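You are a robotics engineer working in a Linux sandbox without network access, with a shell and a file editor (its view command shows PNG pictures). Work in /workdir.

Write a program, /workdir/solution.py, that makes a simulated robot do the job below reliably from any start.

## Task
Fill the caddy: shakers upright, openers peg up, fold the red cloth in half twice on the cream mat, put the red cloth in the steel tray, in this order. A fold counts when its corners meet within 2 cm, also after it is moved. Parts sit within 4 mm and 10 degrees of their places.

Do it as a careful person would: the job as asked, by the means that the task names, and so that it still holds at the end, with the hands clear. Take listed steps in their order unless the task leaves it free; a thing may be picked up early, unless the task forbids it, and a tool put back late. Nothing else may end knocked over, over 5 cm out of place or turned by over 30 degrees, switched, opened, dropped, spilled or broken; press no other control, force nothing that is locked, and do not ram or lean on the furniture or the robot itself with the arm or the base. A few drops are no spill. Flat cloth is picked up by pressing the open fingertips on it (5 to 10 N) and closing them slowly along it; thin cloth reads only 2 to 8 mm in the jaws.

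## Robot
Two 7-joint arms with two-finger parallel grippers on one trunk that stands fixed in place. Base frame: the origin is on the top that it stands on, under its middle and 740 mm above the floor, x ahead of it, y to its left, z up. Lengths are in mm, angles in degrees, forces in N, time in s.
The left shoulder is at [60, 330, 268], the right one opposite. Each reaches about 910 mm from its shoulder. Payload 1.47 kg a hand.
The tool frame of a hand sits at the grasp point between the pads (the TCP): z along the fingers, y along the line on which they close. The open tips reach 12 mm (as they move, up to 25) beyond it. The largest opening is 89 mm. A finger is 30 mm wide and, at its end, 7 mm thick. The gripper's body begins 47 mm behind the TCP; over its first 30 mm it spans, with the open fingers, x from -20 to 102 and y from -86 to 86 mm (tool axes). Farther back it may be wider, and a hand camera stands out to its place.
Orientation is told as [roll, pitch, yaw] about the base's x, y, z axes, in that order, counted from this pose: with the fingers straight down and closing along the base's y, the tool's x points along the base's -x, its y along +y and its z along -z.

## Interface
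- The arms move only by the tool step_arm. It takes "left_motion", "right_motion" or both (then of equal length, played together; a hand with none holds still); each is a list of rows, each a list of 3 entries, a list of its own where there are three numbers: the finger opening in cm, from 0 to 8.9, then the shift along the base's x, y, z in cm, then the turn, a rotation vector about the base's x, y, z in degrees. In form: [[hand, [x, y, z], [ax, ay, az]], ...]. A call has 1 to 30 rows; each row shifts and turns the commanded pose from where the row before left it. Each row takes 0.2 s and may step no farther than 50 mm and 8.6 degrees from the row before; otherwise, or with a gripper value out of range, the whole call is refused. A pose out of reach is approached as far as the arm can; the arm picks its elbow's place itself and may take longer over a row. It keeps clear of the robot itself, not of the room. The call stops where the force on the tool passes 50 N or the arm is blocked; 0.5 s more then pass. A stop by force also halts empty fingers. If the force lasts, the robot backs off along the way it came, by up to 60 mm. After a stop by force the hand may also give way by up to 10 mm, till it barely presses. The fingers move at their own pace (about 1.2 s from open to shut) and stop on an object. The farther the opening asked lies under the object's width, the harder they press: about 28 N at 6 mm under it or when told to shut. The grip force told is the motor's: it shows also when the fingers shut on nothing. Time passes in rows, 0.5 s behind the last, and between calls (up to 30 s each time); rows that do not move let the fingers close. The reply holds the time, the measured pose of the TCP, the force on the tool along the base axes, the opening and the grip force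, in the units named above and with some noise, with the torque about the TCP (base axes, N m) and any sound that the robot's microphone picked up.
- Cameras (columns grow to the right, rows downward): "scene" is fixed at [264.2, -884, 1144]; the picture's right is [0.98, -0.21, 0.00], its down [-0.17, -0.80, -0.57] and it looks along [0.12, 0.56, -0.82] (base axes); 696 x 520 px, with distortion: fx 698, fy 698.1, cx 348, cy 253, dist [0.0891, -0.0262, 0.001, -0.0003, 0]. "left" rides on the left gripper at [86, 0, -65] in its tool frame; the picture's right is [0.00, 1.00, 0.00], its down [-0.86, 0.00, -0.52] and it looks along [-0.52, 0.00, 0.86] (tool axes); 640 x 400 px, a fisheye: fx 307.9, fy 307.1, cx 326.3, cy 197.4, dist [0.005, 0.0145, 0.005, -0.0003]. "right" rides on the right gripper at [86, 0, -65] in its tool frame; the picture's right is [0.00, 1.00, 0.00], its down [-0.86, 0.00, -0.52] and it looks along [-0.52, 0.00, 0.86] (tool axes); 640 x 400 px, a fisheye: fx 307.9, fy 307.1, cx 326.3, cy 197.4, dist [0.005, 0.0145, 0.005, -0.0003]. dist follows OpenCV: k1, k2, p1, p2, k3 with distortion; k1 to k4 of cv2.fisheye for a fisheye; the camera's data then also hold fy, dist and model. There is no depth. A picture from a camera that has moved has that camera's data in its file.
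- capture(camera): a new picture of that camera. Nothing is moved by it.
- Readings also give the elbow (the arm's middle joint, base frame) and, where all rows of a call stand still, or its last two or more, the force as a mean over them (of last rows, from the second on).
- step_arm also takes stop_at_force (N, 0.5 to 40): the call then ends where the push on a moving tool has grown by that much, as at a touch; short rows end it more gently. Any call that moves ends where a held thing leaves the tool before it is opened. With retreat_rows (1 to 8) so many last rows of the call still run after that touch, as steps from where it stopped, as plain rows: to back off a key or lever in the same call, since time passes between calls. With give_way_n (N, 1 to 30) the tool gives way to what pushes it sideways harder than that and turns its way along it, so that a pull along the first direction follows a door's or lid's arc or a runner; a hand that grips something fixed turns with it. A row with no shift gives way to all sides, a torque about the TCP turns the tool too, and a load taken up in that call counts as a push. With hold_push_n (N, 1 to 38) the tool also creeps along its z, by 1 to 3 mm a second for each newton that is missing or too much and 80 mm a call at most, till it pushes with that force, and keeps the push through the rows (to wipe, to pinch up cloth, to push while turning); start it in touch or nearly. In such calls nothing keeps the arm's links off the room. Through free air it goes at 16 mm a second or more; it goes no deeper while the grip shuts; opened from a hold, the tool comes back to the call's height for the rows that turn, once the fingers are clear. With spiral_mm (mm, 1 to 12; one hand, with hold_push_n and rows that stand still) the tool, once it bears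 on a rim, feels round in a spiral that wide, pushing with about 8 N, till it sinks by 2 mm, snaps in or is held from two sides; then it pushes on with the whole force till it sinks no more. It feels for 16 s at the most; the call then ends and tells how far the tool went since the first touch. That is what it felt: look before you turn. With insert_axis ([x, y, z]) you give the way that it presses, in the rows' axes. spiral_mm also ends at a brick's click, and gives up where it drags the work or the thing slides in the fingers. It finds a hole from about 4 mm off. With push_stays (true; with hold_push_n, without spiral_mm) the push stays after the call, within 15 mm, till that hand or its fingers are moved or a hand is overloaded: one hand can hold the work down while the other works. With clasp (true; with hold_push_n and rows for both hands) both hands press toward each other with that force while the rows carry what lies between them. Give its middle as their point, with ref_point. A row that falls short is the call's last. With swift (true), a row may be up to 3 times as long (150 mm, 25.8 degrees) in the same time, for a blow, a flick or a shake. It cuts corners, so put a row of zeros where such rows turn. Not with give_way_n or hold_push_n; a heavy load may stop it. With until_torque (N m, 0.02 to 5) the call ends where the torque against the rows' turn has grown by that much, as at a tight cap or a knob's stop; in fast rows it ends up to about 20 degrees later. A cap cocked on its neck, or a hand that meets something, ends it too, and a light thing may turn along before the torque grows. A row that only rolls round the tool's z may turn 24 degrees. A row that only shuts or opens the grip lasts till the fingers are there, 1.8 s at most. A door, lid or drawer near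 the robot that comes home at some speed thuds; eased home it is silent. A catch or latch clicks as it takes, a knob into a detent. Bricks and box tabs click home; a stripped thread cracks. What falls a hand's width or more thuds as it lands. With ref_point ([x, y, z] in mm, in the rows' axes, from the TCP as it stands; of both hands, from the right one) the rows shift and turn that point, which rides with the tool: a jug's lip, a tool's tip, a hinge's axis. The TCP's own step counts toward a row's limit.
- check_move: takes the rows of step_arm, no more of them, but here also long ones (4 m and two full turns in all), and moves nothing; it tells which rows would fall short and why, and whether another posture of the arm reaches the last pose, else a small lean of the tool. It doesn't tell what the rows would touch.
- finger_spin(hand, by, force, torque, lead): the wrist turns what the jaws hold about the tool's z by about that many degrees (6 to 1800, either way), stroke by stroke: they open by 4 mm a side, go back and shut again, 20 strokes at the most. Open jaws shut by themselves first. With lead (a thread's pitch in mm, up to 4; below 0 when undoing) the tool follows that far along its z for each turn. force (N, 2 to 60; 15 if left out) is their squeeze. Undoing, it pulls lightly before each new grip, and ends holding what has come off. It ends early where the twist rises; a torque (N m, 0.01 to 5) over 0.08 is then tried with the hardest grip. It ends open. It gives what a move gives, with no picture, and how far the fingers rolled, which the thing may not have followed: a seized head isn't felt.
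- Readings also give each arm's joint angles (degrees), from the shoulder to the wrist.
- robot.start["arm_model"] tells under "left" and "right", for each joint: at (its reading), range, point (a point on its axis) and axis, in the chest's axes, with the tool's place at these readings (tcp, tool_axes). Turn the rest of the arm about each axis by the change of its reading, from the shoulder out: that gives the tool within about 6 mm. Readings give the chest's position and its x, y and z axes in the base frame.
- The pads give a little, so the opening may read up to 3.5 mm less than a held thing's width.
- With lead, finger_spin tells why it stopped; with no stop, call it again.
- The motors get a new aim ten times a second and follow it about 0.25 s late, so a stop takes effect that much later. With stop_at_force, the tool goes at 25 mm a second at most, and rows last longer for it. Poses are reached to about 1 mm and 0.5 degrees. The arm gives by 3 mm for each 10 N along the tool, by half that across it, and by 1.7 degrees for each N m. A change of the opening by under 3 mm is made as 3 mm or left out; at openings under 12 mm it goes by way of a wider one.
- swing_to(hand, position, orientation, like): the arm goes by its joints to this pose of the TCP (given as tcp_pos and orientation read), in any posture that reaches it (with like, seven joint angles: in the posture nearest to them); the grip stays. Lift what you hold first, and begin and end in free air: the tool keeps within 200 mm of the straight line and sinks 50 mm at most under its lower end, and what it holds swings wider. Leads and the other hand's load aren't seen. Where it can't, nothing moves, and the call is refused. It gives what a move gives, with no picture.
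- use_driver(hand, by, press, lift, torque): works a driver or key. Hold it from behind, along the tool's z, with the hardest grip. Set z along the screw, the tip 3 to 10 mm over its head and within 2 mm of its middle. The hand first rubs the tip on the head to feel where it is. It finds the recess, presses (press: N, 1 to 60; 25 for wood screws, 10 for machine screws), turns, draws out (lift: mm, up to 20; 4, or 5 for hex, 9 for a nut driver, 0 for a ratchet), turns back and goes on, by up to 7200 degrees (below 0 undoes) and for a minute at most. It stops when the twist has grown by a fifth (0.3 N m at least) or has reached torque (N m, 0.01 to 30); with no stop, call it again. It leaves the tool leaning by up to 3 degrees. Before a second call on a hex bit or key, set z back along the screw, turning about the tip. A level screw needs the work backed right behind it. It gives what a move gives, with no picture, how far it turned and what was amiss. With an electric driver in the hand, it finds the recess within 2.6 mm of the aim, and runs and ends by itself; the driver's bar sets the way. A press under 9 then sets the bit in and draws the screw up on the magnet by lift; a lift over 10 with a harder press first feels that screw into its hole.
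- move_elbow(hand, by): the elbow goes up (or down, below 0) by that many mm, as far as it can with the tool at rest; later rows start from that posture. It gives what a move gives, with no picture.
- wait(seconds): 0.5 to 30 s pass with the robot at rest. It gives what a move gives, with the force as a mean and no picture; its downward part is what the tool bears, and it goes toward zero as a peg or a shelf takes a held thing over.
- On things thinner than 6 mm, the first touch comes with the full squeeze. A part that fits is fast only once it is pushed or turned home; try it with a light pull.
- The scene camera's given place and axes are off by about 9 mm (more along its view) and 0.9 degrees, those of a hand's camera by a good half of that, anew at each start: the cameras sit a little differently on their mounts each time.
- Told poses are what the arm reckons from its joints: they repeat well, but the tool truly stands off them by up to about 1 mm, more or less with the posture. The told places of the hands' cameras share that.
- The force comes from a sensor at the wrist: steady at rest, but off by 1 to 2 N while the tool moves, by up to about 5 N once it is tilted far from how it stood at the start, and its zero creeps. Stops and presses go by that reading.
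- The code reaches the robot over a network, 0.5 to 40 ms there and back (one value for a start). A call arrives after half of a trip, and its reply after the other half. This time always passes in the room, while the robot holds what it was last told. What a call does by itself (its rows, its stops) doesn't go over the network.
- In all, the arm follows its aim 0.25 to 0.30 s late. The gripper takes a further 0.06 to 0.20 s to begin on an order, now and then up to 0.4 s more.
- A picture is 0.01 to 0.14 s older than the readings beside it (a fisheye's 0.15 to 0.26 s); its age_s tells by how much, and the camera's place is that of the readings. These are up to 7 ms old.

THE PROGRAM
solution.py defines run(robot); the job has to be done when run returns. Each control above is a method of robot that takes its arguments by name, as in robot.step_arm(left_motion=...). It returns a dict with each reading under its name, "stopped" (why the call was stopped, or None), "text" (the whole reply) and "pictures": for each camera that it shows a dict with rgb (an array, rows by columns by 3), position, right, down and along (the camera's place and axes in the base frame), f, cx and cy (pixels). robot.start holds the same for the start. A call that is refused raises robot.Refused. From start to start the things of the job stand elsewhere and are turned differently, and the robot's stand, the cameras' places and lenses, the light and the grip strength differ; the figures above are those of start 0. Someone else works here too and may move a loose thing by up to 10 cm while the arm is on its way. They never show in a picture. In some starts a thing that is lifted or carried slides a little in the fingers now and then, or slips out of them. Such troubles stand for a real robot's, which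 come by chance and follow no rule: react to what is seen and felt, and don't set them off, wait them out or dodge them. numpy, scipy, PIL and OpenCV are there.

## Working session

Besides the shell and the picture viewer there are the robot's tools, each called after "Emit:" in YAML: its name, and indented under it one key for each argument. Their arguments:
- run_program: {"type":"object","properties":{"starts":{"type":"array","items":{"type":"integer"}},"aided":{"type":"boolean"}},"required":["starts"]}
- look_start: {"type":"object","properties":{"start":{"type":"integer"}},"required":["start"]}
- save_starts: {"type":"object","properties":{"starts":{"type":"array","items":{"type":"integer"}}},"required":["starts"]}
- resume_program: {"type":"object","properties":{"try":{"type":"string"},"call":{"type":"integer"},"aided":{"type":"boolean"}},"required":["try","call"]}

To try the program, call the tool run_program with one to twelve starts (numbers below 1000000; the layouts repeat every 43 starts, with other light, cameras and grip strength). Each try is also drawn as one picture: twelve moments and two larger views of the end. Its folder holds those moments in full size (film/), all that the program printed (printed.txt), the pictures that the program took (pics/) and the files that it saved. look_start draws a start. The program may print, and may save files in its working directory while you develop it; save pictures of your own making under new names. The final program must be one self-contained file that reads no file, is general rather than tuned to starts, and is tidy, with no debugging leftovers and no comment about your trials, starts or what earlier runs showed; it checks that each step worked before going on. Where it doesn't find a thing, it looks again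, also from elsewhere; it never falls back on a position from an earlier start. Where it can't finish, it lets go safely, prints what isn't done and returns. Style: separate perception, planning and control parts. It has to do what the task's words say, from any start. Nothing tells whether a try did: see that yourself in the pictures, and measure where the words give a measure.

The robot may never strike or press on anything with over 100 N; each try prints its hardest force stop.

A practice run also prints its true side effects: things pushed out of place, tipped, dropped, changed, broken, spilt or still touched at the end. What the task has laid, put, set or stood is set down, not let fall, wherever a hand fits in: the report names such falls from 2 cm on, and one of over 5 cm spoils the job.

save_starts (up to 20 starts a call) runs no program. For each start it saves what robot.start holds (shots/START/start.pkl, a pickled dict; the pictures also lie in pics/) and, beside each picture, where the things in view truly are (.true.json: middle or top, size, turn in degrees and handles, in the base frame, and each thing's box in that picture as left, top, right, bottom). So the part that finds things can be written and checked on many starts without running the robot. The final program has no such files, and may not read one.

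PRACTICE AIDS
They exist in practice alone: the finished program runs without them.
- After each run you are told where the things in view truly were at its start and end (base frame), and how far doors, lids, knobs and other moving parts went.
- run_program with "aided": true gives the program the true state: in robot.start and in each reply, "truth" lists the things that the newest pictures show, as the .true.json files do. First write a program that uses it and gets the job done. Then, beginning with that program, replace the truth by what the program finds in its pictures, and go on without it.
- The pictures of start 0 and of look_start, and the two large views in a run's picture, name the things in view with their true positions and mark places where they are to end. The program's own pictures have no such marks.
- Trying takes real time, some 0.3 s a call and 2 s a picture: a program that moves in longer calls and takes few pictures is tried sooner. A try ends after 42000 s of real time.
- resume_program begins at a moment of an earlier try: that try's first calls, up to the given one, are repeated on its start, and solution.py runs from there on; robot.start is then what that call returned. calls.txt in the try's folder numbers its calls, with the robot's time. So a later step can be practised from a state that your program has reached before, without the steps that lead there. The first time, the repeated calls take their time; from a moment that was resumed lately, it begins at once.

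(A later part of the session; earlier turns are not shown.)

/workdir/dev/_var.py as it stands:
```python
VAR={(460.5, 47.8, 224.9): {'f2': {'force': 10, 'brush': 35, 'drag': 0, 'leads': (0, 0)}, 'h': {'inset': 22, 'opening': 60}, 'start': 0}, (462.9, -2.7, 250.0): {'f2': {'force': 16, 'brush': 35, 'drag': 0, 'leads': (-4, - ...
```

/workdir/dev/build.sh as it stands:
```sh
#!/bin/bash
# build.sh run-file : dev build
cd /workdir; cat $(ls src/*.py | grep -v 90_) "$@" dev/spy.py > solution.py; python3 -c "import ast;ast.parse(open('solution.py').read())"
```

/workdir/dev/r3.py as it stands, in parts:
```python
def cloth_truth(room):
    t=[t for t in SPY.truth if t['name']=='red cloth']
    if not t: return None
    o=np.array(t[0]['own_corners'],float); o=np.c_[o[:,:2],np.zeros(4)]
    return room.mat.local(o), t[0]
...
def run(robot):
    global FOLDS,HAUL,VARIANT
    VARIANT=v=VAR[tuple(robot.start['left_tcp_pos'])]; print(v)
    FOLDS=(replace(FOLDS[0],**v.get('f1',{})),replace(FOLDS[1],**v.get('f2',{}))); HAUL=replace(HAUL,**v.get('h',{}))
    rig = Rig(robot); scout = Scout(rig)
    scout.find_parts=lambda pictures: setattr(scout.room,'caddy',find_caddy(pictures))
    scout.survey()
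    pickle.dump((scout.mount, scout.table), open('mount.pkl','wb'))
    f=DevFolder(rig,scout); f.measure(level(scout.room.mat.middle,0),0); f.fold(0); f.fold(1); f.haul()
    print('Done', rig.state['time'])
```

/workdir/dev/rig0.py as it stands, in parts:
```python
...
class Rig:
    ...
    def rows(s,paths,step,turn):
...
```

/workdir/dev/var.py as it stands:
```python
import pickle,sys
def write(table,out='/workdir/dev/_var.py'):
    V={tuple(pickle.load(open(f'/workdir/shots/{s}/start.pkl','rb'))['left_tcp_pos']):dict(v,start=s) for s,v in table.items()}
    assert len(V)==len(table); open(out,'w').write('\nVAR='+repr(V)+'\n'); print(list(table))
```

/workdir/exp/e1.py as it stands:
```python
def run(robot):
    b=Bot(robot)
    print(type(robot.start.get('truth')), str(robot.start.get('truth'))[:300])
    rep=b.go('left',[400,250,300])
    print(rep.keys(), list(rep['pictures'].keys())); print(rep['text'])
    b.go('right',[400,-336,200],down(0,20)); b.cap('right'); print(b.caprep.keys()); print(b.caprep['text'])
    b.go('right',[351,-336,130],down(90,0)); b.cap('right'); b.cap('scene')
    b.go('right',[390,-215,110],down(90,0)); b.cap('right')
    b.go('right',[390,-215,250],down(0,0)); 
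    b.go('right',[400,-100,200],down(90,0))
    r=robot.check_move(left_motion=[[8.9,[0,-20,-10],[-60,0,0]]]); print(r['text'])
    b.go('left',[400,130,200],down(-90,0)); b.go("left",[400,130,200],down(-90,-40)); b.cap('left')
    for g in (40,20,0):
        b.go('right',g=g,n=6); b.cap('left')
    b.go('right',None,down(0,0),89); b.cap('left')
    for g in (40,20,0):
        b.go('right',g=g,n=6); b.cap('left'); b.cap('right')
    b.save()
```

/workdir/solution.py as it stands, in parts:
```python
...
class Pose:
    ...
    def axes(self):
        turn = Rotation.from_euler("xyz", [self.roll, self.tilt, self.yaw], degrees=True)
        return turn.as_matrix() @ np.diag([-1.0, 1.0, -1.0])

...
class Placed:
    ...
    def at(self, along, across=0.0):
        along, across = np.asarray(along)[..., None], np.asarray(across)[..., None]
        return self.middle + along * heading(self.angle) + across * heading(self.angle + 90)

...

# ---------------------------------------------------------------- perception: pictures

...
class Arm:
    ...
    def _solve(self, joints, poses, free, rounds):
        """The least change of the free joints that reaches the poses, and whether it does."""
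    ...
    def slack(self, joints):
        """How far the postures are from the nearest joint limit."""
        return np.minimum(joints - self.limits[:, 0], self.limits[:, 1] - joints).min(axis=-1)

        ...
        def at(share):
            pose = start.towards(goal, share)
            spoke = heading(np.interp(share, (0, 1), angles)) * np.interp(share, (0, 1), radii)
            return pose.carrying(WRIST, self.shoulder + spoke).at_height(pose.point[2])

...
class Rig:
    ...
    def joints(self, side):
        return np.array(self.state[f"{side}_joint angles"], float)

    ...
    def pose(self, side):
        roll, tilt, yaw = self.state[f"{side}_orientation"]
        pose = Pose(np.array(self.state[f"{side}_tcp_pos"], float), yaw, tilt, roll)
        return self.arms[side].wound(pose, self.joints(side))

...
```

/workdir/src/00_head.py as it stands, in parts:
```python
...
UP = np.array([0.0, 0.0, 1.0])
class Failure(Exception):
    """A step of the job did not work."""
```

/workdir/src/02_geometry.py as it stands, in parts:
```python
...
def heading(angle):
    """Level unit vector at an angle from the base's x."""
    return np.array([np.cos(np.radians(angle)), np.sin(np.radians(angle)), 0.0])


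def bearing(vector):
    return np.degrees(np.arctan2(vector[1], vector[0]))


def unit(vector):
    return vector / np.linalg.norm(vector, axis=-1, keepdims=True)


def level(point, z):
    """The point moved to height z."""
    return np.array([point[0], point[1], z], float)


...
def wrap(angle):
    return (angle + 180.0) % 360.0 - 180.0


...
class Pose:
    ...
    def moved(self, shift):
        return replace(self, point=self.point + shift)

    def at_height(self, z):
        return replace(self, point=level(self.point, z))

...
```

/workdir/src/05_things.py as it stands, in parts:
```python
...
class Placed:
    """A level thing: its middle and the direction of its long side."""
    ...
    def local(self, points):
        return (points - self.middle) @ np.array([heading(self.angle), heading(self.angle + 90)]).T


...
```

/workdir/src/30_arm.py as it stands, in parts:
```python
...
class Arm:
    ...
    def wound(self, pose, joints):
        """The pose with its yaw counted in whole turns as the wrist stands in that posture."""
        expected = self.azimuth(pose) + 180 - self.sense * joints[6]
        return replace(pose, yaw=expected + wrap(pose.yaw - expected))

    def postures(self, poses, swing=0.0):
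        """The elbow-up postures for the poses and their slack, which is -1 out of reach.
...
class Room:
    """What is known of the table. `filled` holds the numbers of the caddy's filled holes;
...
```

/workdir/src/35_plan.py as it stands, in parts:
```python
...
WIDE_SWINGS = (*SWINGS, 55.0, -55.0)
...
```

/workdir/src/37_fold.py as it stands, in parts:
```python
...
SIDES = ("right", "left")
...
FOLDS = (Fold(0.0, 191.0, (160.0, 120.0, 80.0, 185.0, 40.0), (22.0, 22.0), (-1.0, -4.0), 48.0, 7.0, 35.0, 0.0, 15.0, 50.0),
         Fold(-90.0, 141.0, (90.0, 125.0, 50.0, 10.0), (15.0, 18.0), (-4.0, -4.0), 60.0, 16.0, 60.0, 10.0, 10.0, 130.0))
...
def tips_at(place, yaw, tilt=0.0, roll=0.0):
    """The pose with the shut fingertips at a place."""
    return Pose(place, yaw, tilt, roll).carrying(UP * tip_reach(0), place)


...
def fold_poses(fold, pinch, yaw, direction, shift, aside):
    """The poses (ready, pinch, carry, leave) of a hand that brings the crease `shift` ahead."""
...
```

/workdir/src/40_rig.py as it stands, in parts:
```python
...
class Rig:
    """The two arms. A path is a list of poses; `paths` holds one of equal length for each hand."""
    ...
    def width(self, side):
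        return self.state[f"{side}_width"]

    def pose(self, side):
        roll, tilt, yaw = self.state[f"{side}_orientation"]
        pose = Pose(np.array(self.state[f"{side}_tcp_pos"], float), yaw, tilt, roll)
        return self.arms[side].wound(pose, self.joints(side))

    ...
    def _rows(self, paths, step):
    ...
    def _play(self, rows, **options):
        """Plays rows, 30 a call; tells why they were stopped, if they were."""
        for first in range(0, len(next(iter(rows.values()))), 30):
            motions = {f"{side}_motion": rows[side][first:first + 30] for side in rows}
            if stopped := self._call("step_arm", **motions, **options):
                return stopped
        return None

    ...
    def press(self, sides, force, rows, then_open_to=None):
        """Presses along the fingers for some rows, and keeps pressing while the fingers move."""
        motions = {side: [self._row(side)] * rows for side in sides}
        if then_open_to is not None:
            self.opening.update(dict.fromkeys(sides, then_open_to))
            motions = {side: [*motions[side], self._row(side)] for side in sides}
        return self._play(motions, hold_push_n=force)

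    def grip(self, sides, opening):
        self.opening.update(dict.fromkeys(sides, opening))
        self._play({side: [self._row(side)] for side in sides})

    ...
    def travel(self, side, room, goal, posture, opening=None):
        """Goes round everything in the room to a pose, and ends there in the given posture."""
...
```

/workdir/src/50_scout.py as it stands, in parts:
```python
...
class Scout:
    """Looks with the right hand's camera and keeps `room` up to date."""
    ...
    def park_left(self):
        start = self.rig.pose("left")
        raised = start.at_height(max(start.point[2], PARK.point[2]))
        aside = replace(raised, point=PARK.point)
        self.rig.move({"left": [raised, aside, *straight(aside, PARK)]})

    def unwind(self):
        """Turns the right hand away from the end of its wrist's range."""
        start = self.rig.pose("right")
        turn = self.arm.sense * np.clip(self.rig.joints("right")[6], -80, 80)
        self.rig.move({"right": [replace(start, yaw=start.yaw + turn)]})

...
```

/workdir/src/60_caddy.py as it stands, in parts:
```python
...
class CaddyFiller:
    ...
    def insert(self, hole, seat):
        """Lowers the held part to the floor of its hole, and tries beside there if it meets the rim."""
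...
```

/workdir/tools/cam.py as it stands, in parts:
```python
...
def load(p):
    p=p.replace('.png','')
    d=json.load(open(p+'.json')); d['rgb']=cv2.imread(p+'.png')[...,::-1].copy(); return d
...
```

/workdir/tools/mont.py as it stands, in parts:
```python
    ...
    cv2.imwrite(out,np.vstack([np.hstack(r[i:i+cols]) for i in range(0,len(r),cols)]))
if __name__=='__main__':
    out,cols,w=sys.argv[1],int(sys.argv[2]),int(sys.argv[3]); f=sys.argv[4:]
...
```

```bash
cd /workdir; cat dev/data.py; sed -n 1,75p src/35_plan.py
```

```text
import sys,glob,json,pickle,numpy as np,cv2,re,ast
sys.path.insert(0,'/workdir/tools'); from cam import load; from mont import mont
def src(*names):
    return '\n'.join(open(f).read() for n in names for f in sorted(glob.glob(f'/workdir/src/{n}*.py')))
def shots(run,cam='right'): return [load(f) for f in sorted(glob.glob(f'{run}/pics/*_{cam}.png'))]
def truth(run):
    T={}
    for n,name,kw,r in pickle.load(open(run+'/log.pkl','rb')):
        for t in r.get('truth') or []:
            k=t['name']
            if k=='peg opener':
                k=[q for q in('opener1','opener2') if q not in T or np.hypot(*(np.array(T[q]['centre'])-t['centre'])[:2])<20]
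                if not k: continue
                k=k[0]
            T.setdefault(k,t)
    return T
def show(ims,cols,w,lab=None,out='m1'): mont([np.ascontiguousarray(np.clip(np.nan_to_num(i),0,255).astype(np.uint8)[...,::-1]) if i.ndim==3 else cv2.cvtColor(np.clip(np.nan_to_num(i),0,255).astype(np.uint8),cv2.COLOR_GRAY2BGR) for i in ims],cols,w,f'/workdir/view/{out}.png',lab or ['']*len(ims))


# ---------------------------------------------------------------- planning: ways, looks and parts

HOVER = 165.0            # height of the TCP from which a part is measured and approached
ENTRY = 12.0             # height of a carried part's foot over the caddy before it goes in
SWINGS = (0.0, 25.0, -25.0)
WIDE_SWINGS = (*SWINGS, 55.0, -55.0)


def ranked(arm, room, poses, opening, costs, least_gap=1.0, swing=0.0):
    """The usable poses as (cost, pose, joints), with tight places and strained postures last."""
    joints, slack = arm.postures(poses, swing)
    gaps = clearances(arm, room, poses, joints, opening)
    strain = np.maximum(25 - slack, 0) / 8 + np.maximum(20 - abs(joints[:, 5]), 0) / 5 + abs(swing) / 25
    costs = np.array(costs) + strain + abs(joints[:, 4]) / 60 + abs(joints[:, 6]) / 200 + np.maximum(16 - gaps, 0) / 3
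    return [(costs[i], arm.wound(poses[i], joints[i]), joints[i]) for i in np.argsort(costs)
            if slack[i] > 4 and gaps[i] >= least_gap]


def passable(arm, room, joints, way, opening, least_gap=1.0):
    """The posture at the end of a way that the arm can follow without touching anything, or None."""
    path = arm.follow(joints, way)
    if len(path) == len(way) and clearances(arm, room, way, path, opening).min() >= least_gap:
        return path[-1]
    return None


def plan_travel(arm, room, start, joints, goal, opening):
    """A way through the free air to a pose: up, round the shoulder and down. None if there is none."""
    for rise in (0, 60, 130):
        ends = [pose.at_height(max(pose.point[2], HOVER + rise)) for pose in (start, goal)]
        way = straight(start, ends[0]) + arm.arc(*ends) + straight(ends[1], goal)
        postures, slack = arm.postures(way)
        if passable(arm, room, joints, way, opening) is not None or (
                slack.min() > 2 and abs(np.diff(postures, axis=0)).max() < 60
                and clearances(arm, room, way, postures, opening).min() >= 1.0):
            return way
    return None


def plan_looks(arm, room, target, distance, yaws, aims):
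    """Poses from which the camera sees the target, best from straight above. By the aims it may
    look past the target, which brings that out of the way of the fingers."""
    poses, costs = [], []
    for yaw, lean in itertools.product(yaws, (0, 15, 30, 45)):
        place = target + distance * (np.cos(np.radians(lean)) * UP - np.sin(np.radians(lean)) * heading(yaw))
        for aim in aims:
            pose = Pose(place, yaw, CAMERA_LEAN - lean - aim).carrying(CAMERA, place)
            if pose.point[2] >= HOVER - 25:
                poses.append(pose)
                costs.append(lean / 12 + aim / 40)
    return [choice[1:] for choice in ranked(arm, room, poses, WIDEST, costs, 15.0)] if poses else []


@dataclass(frozen=True)
class Transfer:
    """How a part gets to its goal. `joints` is the posture over the grip."""
    grip: Pose
    joints: np.ndarray
    opening: float
    seat: Pose           # with the part at its goal


def grip_on(part, yaw, tilt):
    """The pose that grips an upright part by its upper half, or a lying one near its head."""
    kind, reach = part.kind, tip_reach(2 * part.kind.radius)
    pose = Pose(part.foot, yaw, tilt)
    if part.upright:
        return pose.carrying(UP * (reach - 13), part.foot + UP * (kind.length - 21))
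    # The fingers' lowest corner ends under the part's axis, and the corner nearest to its foot
    # far enough from the foot to stay above the caddy.
    corners = np.array([[x, 0.0, reach] for x in (-FINGER_HALF_WIDTH, FINGER_HALF_WIDTH)]) @ pose.axes.T
    along = CADDY_TOP - CADDY_FLOOR + 1.5 - (corners @ part.axis).min()
    return pose.moved(part.axis * along - UP * (min(kind.radius - 2, 12.0) + corners[:, 2].min()))
```

```bash
cd /workdir; python3 - <<'EOF'
import json,glob
o=[]
for s in range(60):
    f=glob.glob(f'shots/{s}/**/*scene.true.json',recursive=True)
    if not f: continue
    t=json.load(open(f[0])); t=t if isinstance(t,list) else t['things']
    m=[x for x in t if x['name']=='cream mat'][0]; o.append((s,tuple(int(v) for v in m['top'][:2]),int(m['yaw'])))
from collections import defaultdict
d=defaultdict(list)
for s,m,y in o: d[(m,y)].append(s)
for k,v in d.items(): print(k,v)
EOF
cat > dev/e5.py <<'EOF'


def truth_now(rig,cams=('scene',)):
    for c in cams: rig.robot.capture(camera=c)
    t=[t for t in SPY.truth if t['name']=='red cloth'][0]
    return t
STAGE=[]
def stage(rig,room,tag,cams=('scene',)):
    t=truth_now(rig,cams); o=np.array(t['own_corners'],float); c=room.mat.local(o)
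    print('  TRUE',tag,np.c_[c,o[:,2]].round().astype(int).tolist(),'hull',room.mat.local(np.array(t['corners'],float)).round().astype(int).tolist(),'top',t['top_z'])
    STAGE.append(dict(tag=tag,c=c,z=o[:,2],t=t,w=[rig.width(s) for s in SIDES])); pickle.dump(dict(v=VARIANT,S=STAGE),open('stages.pkl','wb'))
    return o*(1,1,0),np.array(t['corners'],float)*(1,1,0)
def ready(rig,room,side,pose,opening):
    best=None
    for swing in WIDE_SWINGS:
        (j,),(s,)=rig.arms[side].postures([pose],swing)
        if s>20: break
    rig.travel(side,room,rig.arms[side].wound(pose,j),j,opening)
def sweep(rig,ways,opening,force,pace=4.0):
    """ways: side -> unit vector toward the finger that stays"""
    n=int(np.ceil((opening-13)/pace)); rows={}
    for side,d in ways.items():
        rows[side]=[[opening/10,[0,0,0],[0,0,0]]]*4
        for k in range(1,n+1): rows[side].append([(opening-(opening-13)*k/n)/10,(d*(opening-13)/n/20+UP*1e-3).tolist(),[0,0,0]])
        rows[side]+= [[0.0,(d*0.2+UP*1e-3).tolist(),[0,0,0]]]*2
        rig.opening[side]=0.0
    rig._play(rows,hold_push_n=force)
def shift(rig,vs,n):
    rig._play({s:[[rig.opening[s]/10,(v/n/10).tolist(),[0,0,0]]]*n for s,v in vs.items()})
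def go(rig,paths,step,opening=None):
    if opening is not None: rig.opening.update(dict.fromkeys(paths,opening))
    if s:=rig._play(rig._rows(paths,step)): raise Failure(s)
def leaned(place,yaw,direction,lean): return tips_at(place,yaw,roll=lean*np.sign(wrap(yaw-direction)))
def fold1(rig,room,o):
    L,R=(o[0]+o[3])/2,(o[1]+o[2])/2; cr=bearing(L-R); d=heading(cr-90); f=FOLDS[0]
    P={'right':R+heading(cr)*15+d*1,'left':L-heading(cr)*28+d*4}; yaw={'right':cr,'left':cr+180}
    sh=VARIANT.get('end',160)-((L+R)/2-room.mat.middle)@d
    K={s:fold_poses(f,P[s],yaw[s],cr-90,sh,heading(cr)*(50 if s=='left' else -50)) for s in SIDES}
    for s in SIDES: ready(rig,room,s,K[s][0],48.0)
    go(rig,{s:[K[s][1].moved(UP*35)] for s in SIDES},45); go(rig,{s:[K[s][1]] for s in SIDES},20)
    rig.press(SIDES,7.0,4,then_open_to=13.0); rig.opening.update(dict.fromkeys(SIDES,0.0))
    shift(rig,{s:UP*0.3 for s in SIDES},3); shift(rig,{s:UP*32 for s in SIDES},3)
    go(rig,{s:K[s][2][1:] for s in SIDES},28); rig.grip(SIDES,25.0)
    go(rig,{s:K[s][3][:1] for s in SIDES},16); go(rig,{s:K[s][3][1:] for s in SIDES},35)
def fold2(rig,room,o,k,v):
    a,out=v['a'],v['o']; loc=room.mat.local(k); far=k[np.argsort(loc[:,0])[2:]]; far=far[np.argsort(room.mat.local(far)[:,1])]
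    A={'right':(o[1]+o[2])/2,'left':far[0]}; B={'right':(o[0]+o[3])/2,'left':far[1]}
    ang=bearing(B['right']+B['left']-A['right']-A['left']); d=heading(ang); x=heading(ang-90)
    for s,i in (('right',v.get('ir',15)),('left',-v.get('il',18))): A[s]=A[s]+x*i; B[s]=B[s]+x*i
    A['left']=A['left']+d*v.get('dl',0)
    yaw={'right':ang-90,'left':ang+90}; op=a-out
    start={s:leaned(level(A[s]+d*(a+out)/2,13),yaw[s],ang,-v['roll']) for s in SIDES}
    go(rig,{'right':[rig.pose('right').moved(-x*150)]},45)
    ready(rig,room,'left',start['left'].at_height(180).moved(d*60),op); ready(rig,room,'right',start['right'].at_height(180).moved(-d*60),op)
    go(rig,{s:[start[s].at_height(150),start[s].moved(UP*35)] for s in SIDES},45); go(rig,{s:[start[s]] for s in SIDES},20)
    sweep(rig,{s:d for s in SIDES},op,v['F']); shift(rig,{s:UP*0.3 for s in SIDES},2)
    shift(rig,{s:UP*22+d*20 for s in SIDES},3); stage(rig,room,'lift',('left','right'))
    def tip(s,share,h,lean): return leaned(level(A[s]+d*(a-2)+(B[s]-A[s]-d*(2*a-2-v.get('over',0)))*share,h),yaw[s],ang,lean)
    R=141-a
    go(rig,{s:[tip(s,.42,8+R*.75,0),tip(s,.58,8+R*.75,v['lean']/2),tip(s,.95,26,v['lean']),tip(s,1,v.get('z',15),v['lean'])] for s in SIDES},20)
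    stage(rig,room,'down',('left','right')); rig.grip(SIDES,v.get('rel',25.0)); stage(rig,room,'open',('right',))
    shift(rig,{s:d*40+UP*3 for s in SIDES},3); shift(rig,{s:UP*110 for s in SIDES},3)
    go(rig,{'left':[rig.pose('left').moved(d*150+UP*60)]},49)
    go(rig,{'right':[replace(rig.pose('right'),roll=0.0,point=level(B['right']+x*130-d*70,200))]},49,60.0)
def haul(rig,room,o,k,v):
    loc=room.mat.local(k); near=k[np.argsort(loc[:,1])[:2]]; near=near[np.argsort(room.mat.local(near)[:,0])]
    x=unit(near[1]-near[0]); ang=bearing(x)+90; a,out=v['a'],v['o']; op=a-out; into=room.mat.angle-90
    edge=near.mean(axis=0); goal=room.tray.middle+heading(into)*(72-a)
    if v['at']=='corner': ang+=45; edge=near[1]; goal=room.tray.middle+heading(into)*(72-a*.7)+heading(into+90)*(60-a*.7); into+=25
    d=heading(ang); yaw=ang-90; pinch=edge+d*(a-2); start=leaned(level(edge+d*(a+out)/2,17),yaw,ang,-v['roll']); way=d
    if v['at']=='along': yaw=ang; pinch=edge+d*v['in']; start=tips_at(level(pinch,22),yaw); way=d*0; goal=room.tray.middle+heading(into)*(72-v['in'])
    ready(rig,room,'right',start.at_height(180),op)
    go(rig,{'right':[start.moved(UP*35)]},45); go(rig,{'right':[start]},20)
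    sweep(rig,{'right':way},op,v['F']); shift(rig,{'right':UP*0.3},2); shift(rig,{'right':UP*15},2); stage(rig,room,'hlift',('right',))
    handles=np.array([pinch,pinch+heading(bearing(goal-pinch)+15)*70,goal-heading(into)*150,goal]); u=np.linspace(0,1,13)[:,None]
    curve=np.hstack([(1-u)**3,3*u*(1-u)**2,3*u**2*(1-u),u**3])@handles
    courses=np.array([wrap(bearing(s)-ang-180) for s in np.diff(curve,axis=0)])
    yaws=yaw+np.r_[courses[:-1]*np.minimum(np.arange(1,12)/4,0.8),wrap(into-ang-180)]
    tl=np.linspace(0,15,12)*np.sign(heading(yaw)@(rig.arms['right'].shoulder-goal))*(v['at']!='along')
    path=[tips_at(level(p,35),y,t) for p,y,t in zip(curve[1:],yaws,tl)]; path.append(path[-1].at_height(42))
    go(rig,{'right':path},28); stage(rig,room,'hdown',('right',)); rig.grip(['right'],25.0)
    shift(rig,{'right':heading(into)*6+UP*25},2); shift(rig,{'right':UP*120-heading(into+90)*50},3)
def run(robot):
    global VARIANT
    VARIANT=v=VAR[tuple(robot.start['left_tcp_pos'])]; print(v); rig=Rig(robot); T={t['name']:t for t in robot.start['truth']}
    room=Room(mat=Placed(level(T['cream mat']['top'],0),T['cream mat']['yaw']+90)); scout=Scout(rig); scout.park_left(); scout.unwind()
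    o=np.array(T['red cloth']['own_corners'],float)*(1,1,0); tray=Placed(level(T['steel tray']['centre'],0),T['steel tray']['yaw'])
    fold1(rig,room,o); o,k=stage(rig,room,'f1',('right',))
    fold2(rig,room,o,k,v['f2']); o,k=stage(rig,room,'f2',('right',)); room.tray=tray
    haul(rig,room,o,k,v['h']); stage(rig,room,'h',('right',))
    print('Done',rig.state['time'])
EOF
cat > tools/st.py <<'EOF'
import sys,glob,pickle,numpy as np,itertools
tags=sys.argv[2].split(',') if len(sys.argv)>2 else ['f1','f2','h']
for run in sorted(glob.glob(f'runs/{sys.argv[1]}_start*'),key=lambda r:int(r.split('start')[1])):
    try: D=pickle.load(open(run+'/stages.pkl','rb'))
    except Exception: print(run,'-'); continue
    o=run[5:].replace('_start',':')+' '+' / '.join(' '.join(f"{a}{b}" for a,b in x.items()) for k,x in D['v'].items() if isinstance(x,dict))
    for s in D['S']:
        c=s['c']; t=s['tag']
        if t in('lift','down'): o+=f" w{s['w']}"*(t in tags or t=='lift')
        if t=='hlift': o+=f" w{s['w'][0]}"
        if t not in tags: continue
        if t=='f1': o+=f" |1 L{(c[0]-c[3]).round().astype(int)} R{(c[1]-c[2]).round().astype(int)}"
        else:
            d=(c-c[3]).round().astype(int); o+=f" |{t} *{max(np.linalg.norm(a-b) for a,b in itertools.combinations(c,2)):.0f}* 0{d[0]} 1{d[1]} 2{d[2]}"+(f" z{s['z'].astype(int)}" if s['z'].max()>17 else '')
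    print(' '.join(o.replace('[ ','[').replace('[ ','[').split()))
EOF
```

```text
((429, 30), -90) [0, 1, 3, 8, 11, 15, 16, 30, 31, 32, 33, 37, 38, 42, 43, 44, 46, 51, 54, 58, 59]
((429, -20), -90) [2, 6, 17, 39, 45, 49]
((353, -29), -45) [4, 7, 10, 20, 25, 27, 28, 36, 47, 50, 53]
((379, -20), -90) [5, 18, 21, 48]
((282, -29), -45) [9, 12, 19, 34, 52, 55]
((282, 42), -45) [13, 23, 24, 26, 40, 56]
((379, 30), -90) [14, 35, 57]
((429, -70), -90) [22, 29, 41]
```

```bash
cd /workdir; python3 - <<'EOF'
import sys; sys.path.insert(0,'tools'); sys.path.insert(0,'dev')
s=open('dev/e5.py').read()
s=s.replace("""    go(rig,{'right':[rig.pose('right').moved(-x*150)]},45)
    ready(rig,room,'left',start['left'].at_height(180).moved(d*60),op); ready(rig,room,'right',start['right'].at_height(180).moved(-d*60),op)
""","""    ready(rig,room,'right',start['right'].at_height(180).moved(-d*60),op); ready(rig,room,'left',start['left'].at_height(180).moved(d*60),op)
""").replace("(a+out)/2,13)","(a+out)/2,10)").replace("[0,0,0],[0,0,0]]]*4","[0,0,0],[0,0,0]]]*5").replace("B['right']+x*130","B['right']+x*190").replace("d=heading(ang); yaw=ang-90; pinch","d=heading(ang); yaw=ang+90; pinch")
open('dev/e5.py','w').write(s)
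from var import write
F=lambda a,o,F,roll,lean:dict(a=a,o=o,F=F,roll=roll,lean=lean)
H=lambda at,a,o,F,roll,**k:dict(at=at,a=a,o=o,F=F,roll=roll,**k)
f2=[F(36,-8,7,4,20),F(36,7,7,0,20),F(28,-8,7,4,20),F(44,-8,7,4,20),F(46,7,7,0,20),F(36,-8,12,4,20),F(40,7,12,0,20),F(36,-8,7,0,0),F(40,7,7,0,0),F(28,-8,7,0,30),F(36,-8,4,4,10),F(54,8,7,0,20)]
h=[H('mid',36,-10,6,0),H('mid',30,-10,6,6),H('mid',44,-10,6,6),H('corner',50,-6,6,4),H('along',25,-25,7,0,**{'in':14}),H('mid',36,-10,3,6)]*2
write({s:dict(f2=a,h=b) for s,a,b in zip([0,1,3,8,11,15,16,30,31,32,33,37],f2,h)})
EOF
dev/build.sh dev/_var.py dev/e5.py; cat /tmp/t11.py | head -30
```

```text
[0, 1, 3, 8, 11, 15, 16, 30, 31, 32, 33, 37]
exec(open('/tmp/t1.py').read().split("if __name__")[0])
def rect(p,size):
    g=Grid(p.middle,size,2.0,p.angle); return Cloth(p.corners(size),g.points.reshape(-1,3))
FOLDS=(FOLDS[0],replace(FOLDS[1],lean=float(sys.argv[1])))
for s in (0,2,5,14,22,4,9,13,23):
    d=pickle.load(open(f'/workdir/shots/{s}/start.pkl','rb')); arms={h:Arm(d,h) for h in SIDES}; room=replace(world(s),loose=(),filled=frozenset(range(5))); m=room.mat
    cloth=rect(Placed(level(m.middle,5.5),m.angle),(383,283)); o=f'{s} {m.middle[:2]} {m.angle:.0f}'; t0=time.time()
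    def desc(P): return ' '.join(f"{h[0]}:y{wrap(k.pinch.yaw-m.angle):.0f} s{k.joints[2]:.0f} j7 {k.joints[6]:.0f}" for h,k in P.items())+f" end{m.local(P['right'].carry[-1].point).round()}"
    for f,size in zip(FOLDS,((191,283),(191,141))):
        P=plan_fold(arms,room,cloth,*FOLDS[FOLDS.index(f):])
        if not P: o+=' NONE'; break
        o+='\n    '+desc(P)
        for h,k in P.items():
            if h=='left':
                pk=Pose(np.array([280.,290,330]),300.); (pj,),_=arms[h].postures([pk]); pk=arms[h].wound(pk,pj)
                if plan_travel(arms[h],room,pk,pj,k.ready,60) is None or plan_travel(arms[h],room,k.ready,k.joints,pk,60) is None: o+=' NOTRAVEL'
        e=np.mean([k.carry[-1].to_base(UP*25) for k in P.values()],0); cloth=rect(Placed(level(e-heading(m.angle+f.turn)*f.flap/2,8),m.angle),size)
    else:
        P=plan_haul(arms['right'],room,cloth); o+='\n    '+(desc(P) if P else 'NOHAUL')
    print(o,round(time.time()-t0,1),flush=True)
```

```bash
cd /workdir; cat > dev/mock.py <<'EOF'
"""A kinematic stand-in for the robot, to catch slips in the code before a real try."""
import sys,os,json,glob,pickle,numpy as np
from scipy.spatial.transform import Rotation
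class Mock:
    class Refused(Exception): pass
    def __init__(s,start,G,cloths):
        s.start=pickle.load(open(f'/workdir/shots/{start}/start.pkl','rb')); s.G=G
        t=json.load(open(glob.glob(f'/workdir/shots/{start}/**/*scene.true.json',recursive=True)[0])); s.T=t if isinstance(t,list) else t['things']
        s.start['truth']=s.T; s.st={k:v for k,v in s.start.items() if k!='pictures'}; s.arms={h:G['Arm'](s.start,h) for h in('left','right')}; s.cloths=cloths; s.pinches=0
        s.st.update(text='',stopped=None); s.cmd={}
    def pose(s,h):
        r,t,y=s.st[h+'_orientation']; return s.G['Pose'](np.array(s.st[h+'_tcp_pos'],float),y,t,r)
    def put(s,h,p,j):
        s.st[h+'_tcp_pos']=p.point.round(1).tolist(); s.st[h+'_orientation']=[round(float(x),1) for x in(p.roll,p.tilt,p.yaw)]; s.st[h+'_joint angles']=j.round(1).tolist()
    def step_arm(s,**kw):
        s.st=dict(s.st); s.pinches+='hold_push_n' in kw
        for h in('left','right'):
            rows=kw.get(h+'_motion')
            if not rows: continue
            assert 1<=len(rows)<=30; p=s.pose(h); j=np.array(s.st[h+'_joint angles'],float)
            for w,d,r in rows:
                assert 0<=w<=8.9 and np.linalg.norm(d)<=5 and (np.linalg.norm(r)<=8.6),(w,d,r)
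                R=Rotation.from_rotvec(r,degrees=True).as_matrix()@p.axes@np.diag([-1.,1,-1]); a,b,c=Rotation.from_matrix(R).as_euler('xyz',degrees=True)
                p=s.G['Pose'](p.point+np.array(d)*10,c,b,a); (j,),(ok,)=s.arms[h]._solve(j[None],[p],np.ones(7),6)
                if not ok or s.arms[h].slack(j)<0: print('MOCK short',h,p,j.round())
            s.put(h,p,j); s.st[h+'_width']=max(w*10,4.5)
        s.st['time']+=len(rows or kw['left_motion'])*.2+.5
        return s.st
    def swing_to(s,hand,position,orientation,like):
        s.st=dict(s.st); s.put(hand,s.pose(hand),np.array(like)); return s.st
    def capture(s,camera):
        m=[t for t in s.T if t['name']=='cream mat'][0]; M=s.G['Placed'](np.array(m['top'],float),m['yaw']+90)
        own,hull=s.cloths[min(s.pinches,len(s.cloths))-1]; f=lambda c:M.at(*np.array(c,float).T).tolist()
        return dict(pictures={},truth=[dict(name='red cloth',own_corners=f(own),corners=f(hull),top_z=19)])
CL=[([(-35,141),(-33,-141),(-31,-141),(-27,141)],[(-35,141),(-33,-141),(160,-141),(160,141)]),([(-35,141),(-33,141),(-31,141),(-27,141)],[(-35,141),(-33,0),(160,0),(160,141)])]
if __name__=='__main__':
    os.makedirs('/tmp/mock',exist_ok=True); os.chdir('/tmp/mock')
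    for st in sys.argv[1:]:
        G={}; exec(open('/workdir/solution.py').read(),G); G['run'](Mock(int(st),G,CL)); print(st,[l[:150] for l in open('out.txt') if l.startswith('MOCK')][:3])
EOF
python3 dev/mock.py 0 1 8 11 37; cut -c1-260 /tmp/mock/out.txt | sed 's/F\[[^]]*\]//g' | tail -42
```

```text
Done 81.20000000000002

0 []
Done 79.00000000000001

1 []
Done 83.4

8 []
Done 83.10000000000002

11 ['MOCK short left Pose(point=array([280., 290., 330.]), yaw=np.float64(1.8636062586700294e-17), tilt=np.float64(-0.09999999999998106), roll=np.float64(0']
Done 80.00000000000001

37 []
#20 [38.8] swing_to {'hand': 'right', 'position': [412.0, -140.1, 180.0], 'orientation': [0.0, 0.0, -0.1], 'like': [28.39, -9.89, 0.0, 135.95, -0.0, 53.94, -151.52]} r p[412.0, -140.1, 180.0] o[0.0, 0.0, -0.1]  w46.0 g0.0 j[28, -10, 0, 136, 0, 
#21 [42.3] step_arm15  l p[571.2, -20.0, 180.0] o[0.0, 0.0, 179.9]  w46.0 g0.0 j[23, 32, 16, 82, -9, 67, 40] (0s)
#22 [42.3] swing_to {'hand': 'left', 'position': [571.2, -20.0, 180.0], 'orientation': [0.0, 0.0, 179.9], 'like': [34.39, 31.55, 0.0, 81.6, -0.0, 66.84, 34.29]} l p[571.2, -20.0, 180.0] o[0.0, 0.0, 179.9]  w46.0 g0.0 j[34, 32, 0, 82, 0, 67, 34]
#23 [43.6] step_arm4  l p[571.1, -80.0, 70.0] o[0.0, 0.0, 179.9]  w46.0 g0.0 j[38, 46, 1, 76, -1, 58, 39] | r p[412.1, -80.0, 70.0] o[0.0, 0.0, -0.1]  w46.0 g0.0 j[32, 8, 4, 136, -1, 36, -144] (0s)
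#24 [44.5] step_arm2  l p[571.1, -80.0, 35.0] o[0.0, 0.0, 179.9]  w46.0 g0.0 j[38, 49, 1, 77, -1, 54, 39] | r p[412.1, -80.0, 35.0] o[0.0, 0.0, -0.1]  w46.0 g0.0 j[32, 13, 4, 137, -2, 30, -143] (0s)
#25 [48.2] step_arm16 {'hold_push_n': 7} l p[571.1, -59.5, 35.1] o[0.0, 0.0, 179.9]  w4.5 g0.0 j[37, 47, 1, 81, -1, 52, 38] | r p[412.1, -59.5, 35.1] o[0.0, 0.0, -0.1]  w4.5 g0.0 j[33, 15, 4, 134, -2, 31, -141] (0s)
#26 [49.1] step_arm2  l p[571.1, -59.5, 35.4] o[0.0, 0.0, 179.9]  w4.5 g0.0 j[37, 46, 1, 81, -1, 52, 38] | r p[412.1, -59.5, 35.4] o[0.0, 0.0, -0.1]  w4.5 g0.0 j[33, 15, 4, 134, -2, 31, -141] (0s)
#27 [50.2] step_arm3  l p[571.1, -39.5, 57.4] o[0.0, 0.0, 179.9]  w4.5 g0.0 j[36, 42, 0, 85, 0, 53, 36] | r p[412.1, -39.5, 57.4] o[0.0, 0.0, -0.1]  w4.5 g0.0 j[35, 14, 5, 131, -2, 35, -139] (0s)
#28 capture left
#29 capture right
  TRUE lift [[-35, 141, 4], [-33, 141, 4], [-31, 141, 4], [-27, 141, 4]] hull [[-35, 141], [-33, 0], [160, 0], [160, 141]] top 19
#30 [53.1] step_arm12  l p[570.9, 125.6, 38.5] o[20.0, 0.0, 179.9]  w4.5 g0.0 j[7, 29, 10, 115, 26, 34, -5] | r p[412.9, 125.5, 38.5] o[-20.0, 0.0, -0.1]  w4.5 g0.0 j[53, 47, 5, 79, -15, 72, -116] (0s)
#31 capture left
#32 capture right
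  TRUE down [[-35, 141, 4], [-33, 141, 4], [-31, 141, 4], [-27, 141, 4]] hull [[-35, 141], [-33, 0], [160, 0], [160, 141]] top 19
#33 [53.8] step_arm1  l p[570.9, 125.6, 38.5] o[20.0, 0.0, 179.9]  w25.0 g0.0 j[7, 29, 10, 115, 26, 34, -6] | r p[412.9, 125.5, 38.5] o[-20.0, 0.0, -0.1]  w25.0 g0.0 j[53, 47, 5, 79, -15, 72, -116] (0s)
#34 capture right
  TRUE open [[-35, 141, 4], [-33, 141, 4], [-31, 141, 4], [-27, 141, 4]] hull [[-35, 141], [-33, 0], [160, 0], [160, 141]] top 19
#35 [54.9] step_arm3  l p[571.0, 165.6, 41.5] o[20.0, 0.0, 179.9]  w25.0 g0.0 j[3, 27, 10, 116, 27, 36, -10] | r p[413.0, 165.5, 41.5] o[-20.0, 0.0, -0.1]  w25.0 g0.0 j[56, 55, 5, 64, -14, 79, -116] (0s)
#36 [56.0] step_arm3  l p[571.0, 165.6, 151.5] o[20.0, 0.0, 179.9]  w25.0 g0.0 j[4, 15, 8, 113, 23, 50, -3] | r p[413.0, 165.5, 151.5] o[-20.0, 0.0, -0.1]  w25.0 g0.0 j[56, 49, 5, 56, -14, 93, -118] (0s)
#37 [57.3] step_arm4  l p[571.3, 315.6, 211.5] o[20.0, 0.0, 179.9]  w25.0 g0.0 j[-8, 10, 1, 108, 22, 65, -16] (0s)
#38 [58.8] step_arm5  r p[602.9, 100.6, 200.0] o[-0.0, 0.0, -0.1]  w60.0 g0.0 j[36, 55, 7, 39, -6, 86, -140] (0s)
#39 capture right
  TRUE f2 [[-35, 141, 4], [-33, 141, 4], [-31, 141, 4], [-27, 141, 4]] hull [[-35, 141], [-33, 0], [160, 0], [160, 141]] top 19
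#40 [64.7] step_arm27  r p[492.5, 40.4, 180.0] o[-6.0, 0.0, -180.0]  w46.0 g0.0 j[56, 20, -20, 102, 13, 57, 31] (0s)
#41 [64.7] swing_to {'hand': 'right', 'position': [492.5, 40.4, 180.0], 'orientation': [-6.0, 0.0, -180.0], 'like': [39.0, 18.61, 0.0, 102.09, 5.64, 55.65, 35.95]} r p[492.5, 40.4, 180.0] o[-6.0, 0.0, -180.0]  w46.0 g0.0 j[39, 19, 0, 102, 6, 56
#42 [65.8] step_arm3  r p[492.5, 40.4, 76.9] o[-6.0, 0.0, 180.0]  w46.0 g0.0 j[39, 27, 0, 108, 7, 41, 34] (0s)
#43 [66.7] step_arm2  r p[492.5, 40.4, 41.9] o[-6.0, 0.0, 180.0]  w46.0 g0.0 j[39, 31, 1, 108, 7, 37, 34] (0s)
#44 [70.4] step_arm16 {'hold_push_n': 3} r p[492.5, 60.9, 42.0] o[-6.0, 0.0, 180.0]  w4.5 g0.0 j[40, 33, 1, 105, 7, 38, 36] (0s)
#45 [71.3] step_arm2  r p[492.5, 60.9, 42.3] o[-6.0, 0.0, 180.0]  w4.5 g0.0 j[40, 33, 1, 105, 7, 38, 36] (0s)
#46 [72.2] step_arm2  r p[492.5, 60.9, 57.3] o[-6.0, 0.0, 180.0]  w4.5 g0.0 j[40, 31, 1, 105, 6, 40, 36] (0s)
#47 capture right
  TRUE hlift [[-35, 141, 4], [-33, 141, 4], [-31, 141, 4], [-27, 141, 4]] hull [[-35, 141], [-33, 0], [160, 0], [160, 141]] top 19
#48 [77.3] step_arm23  r p[622.5, -293.0, 42.0] o[0.0, 15.0, -180.0]  w4.5 g0.0 j[12, 26, -7, 121, 6, 18, 0] (0s)
#49 capture right
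  TRUE hdown [[-35, 141, 4], [-33, 141, 4], [-31, 141, 4], [-27, 141, 4]] hull [[-35, 141], [-33, 0], [160, 0], [160, 141]] top 19
#50 [78.0] step_arm1  r p[622.5, -293.0, 42.0] o[0.0, 15.0, -180.0]  w25.0 g0.0 j[12, 26, -7, 121, 6, 18, 0] (0s)
#51 [78.9] step_arm2  r p[622.5, -299.0, 67.0] o[0.0, 15.0, -180.0]  w25.0 g0.0 j[12, 23, -8, 121, 6, 21, 0] (0s)
#52 [80.0] step_arm3  r p[572.5, -299.0, 187.0] o[0.0, 15.0, -180.0]  w25.0 g0.0 j[15, 2, -11, 127, -1, 36, 4] (0s)
#53 capture right
  TRUE h [[-35, 141, 4], [-33, 141, 4], [-31, 141, 4], [-27, 141, 4]] hull [[-35, 141], [-33, 0], [160, 0], [160, 141]] top 19
Done 80.00000000000001
```

```bash
cd /workdir; sed -i "s/B\['right'\]+x\*190-d\*70,200/B['right']+x*70-d*70,220/" dev/e5.py; dev/build.sh dev/_var.py dev/e5.py; python3 dev/mock.py 0
```

```text
Done 80.80000000000001

0 []
```

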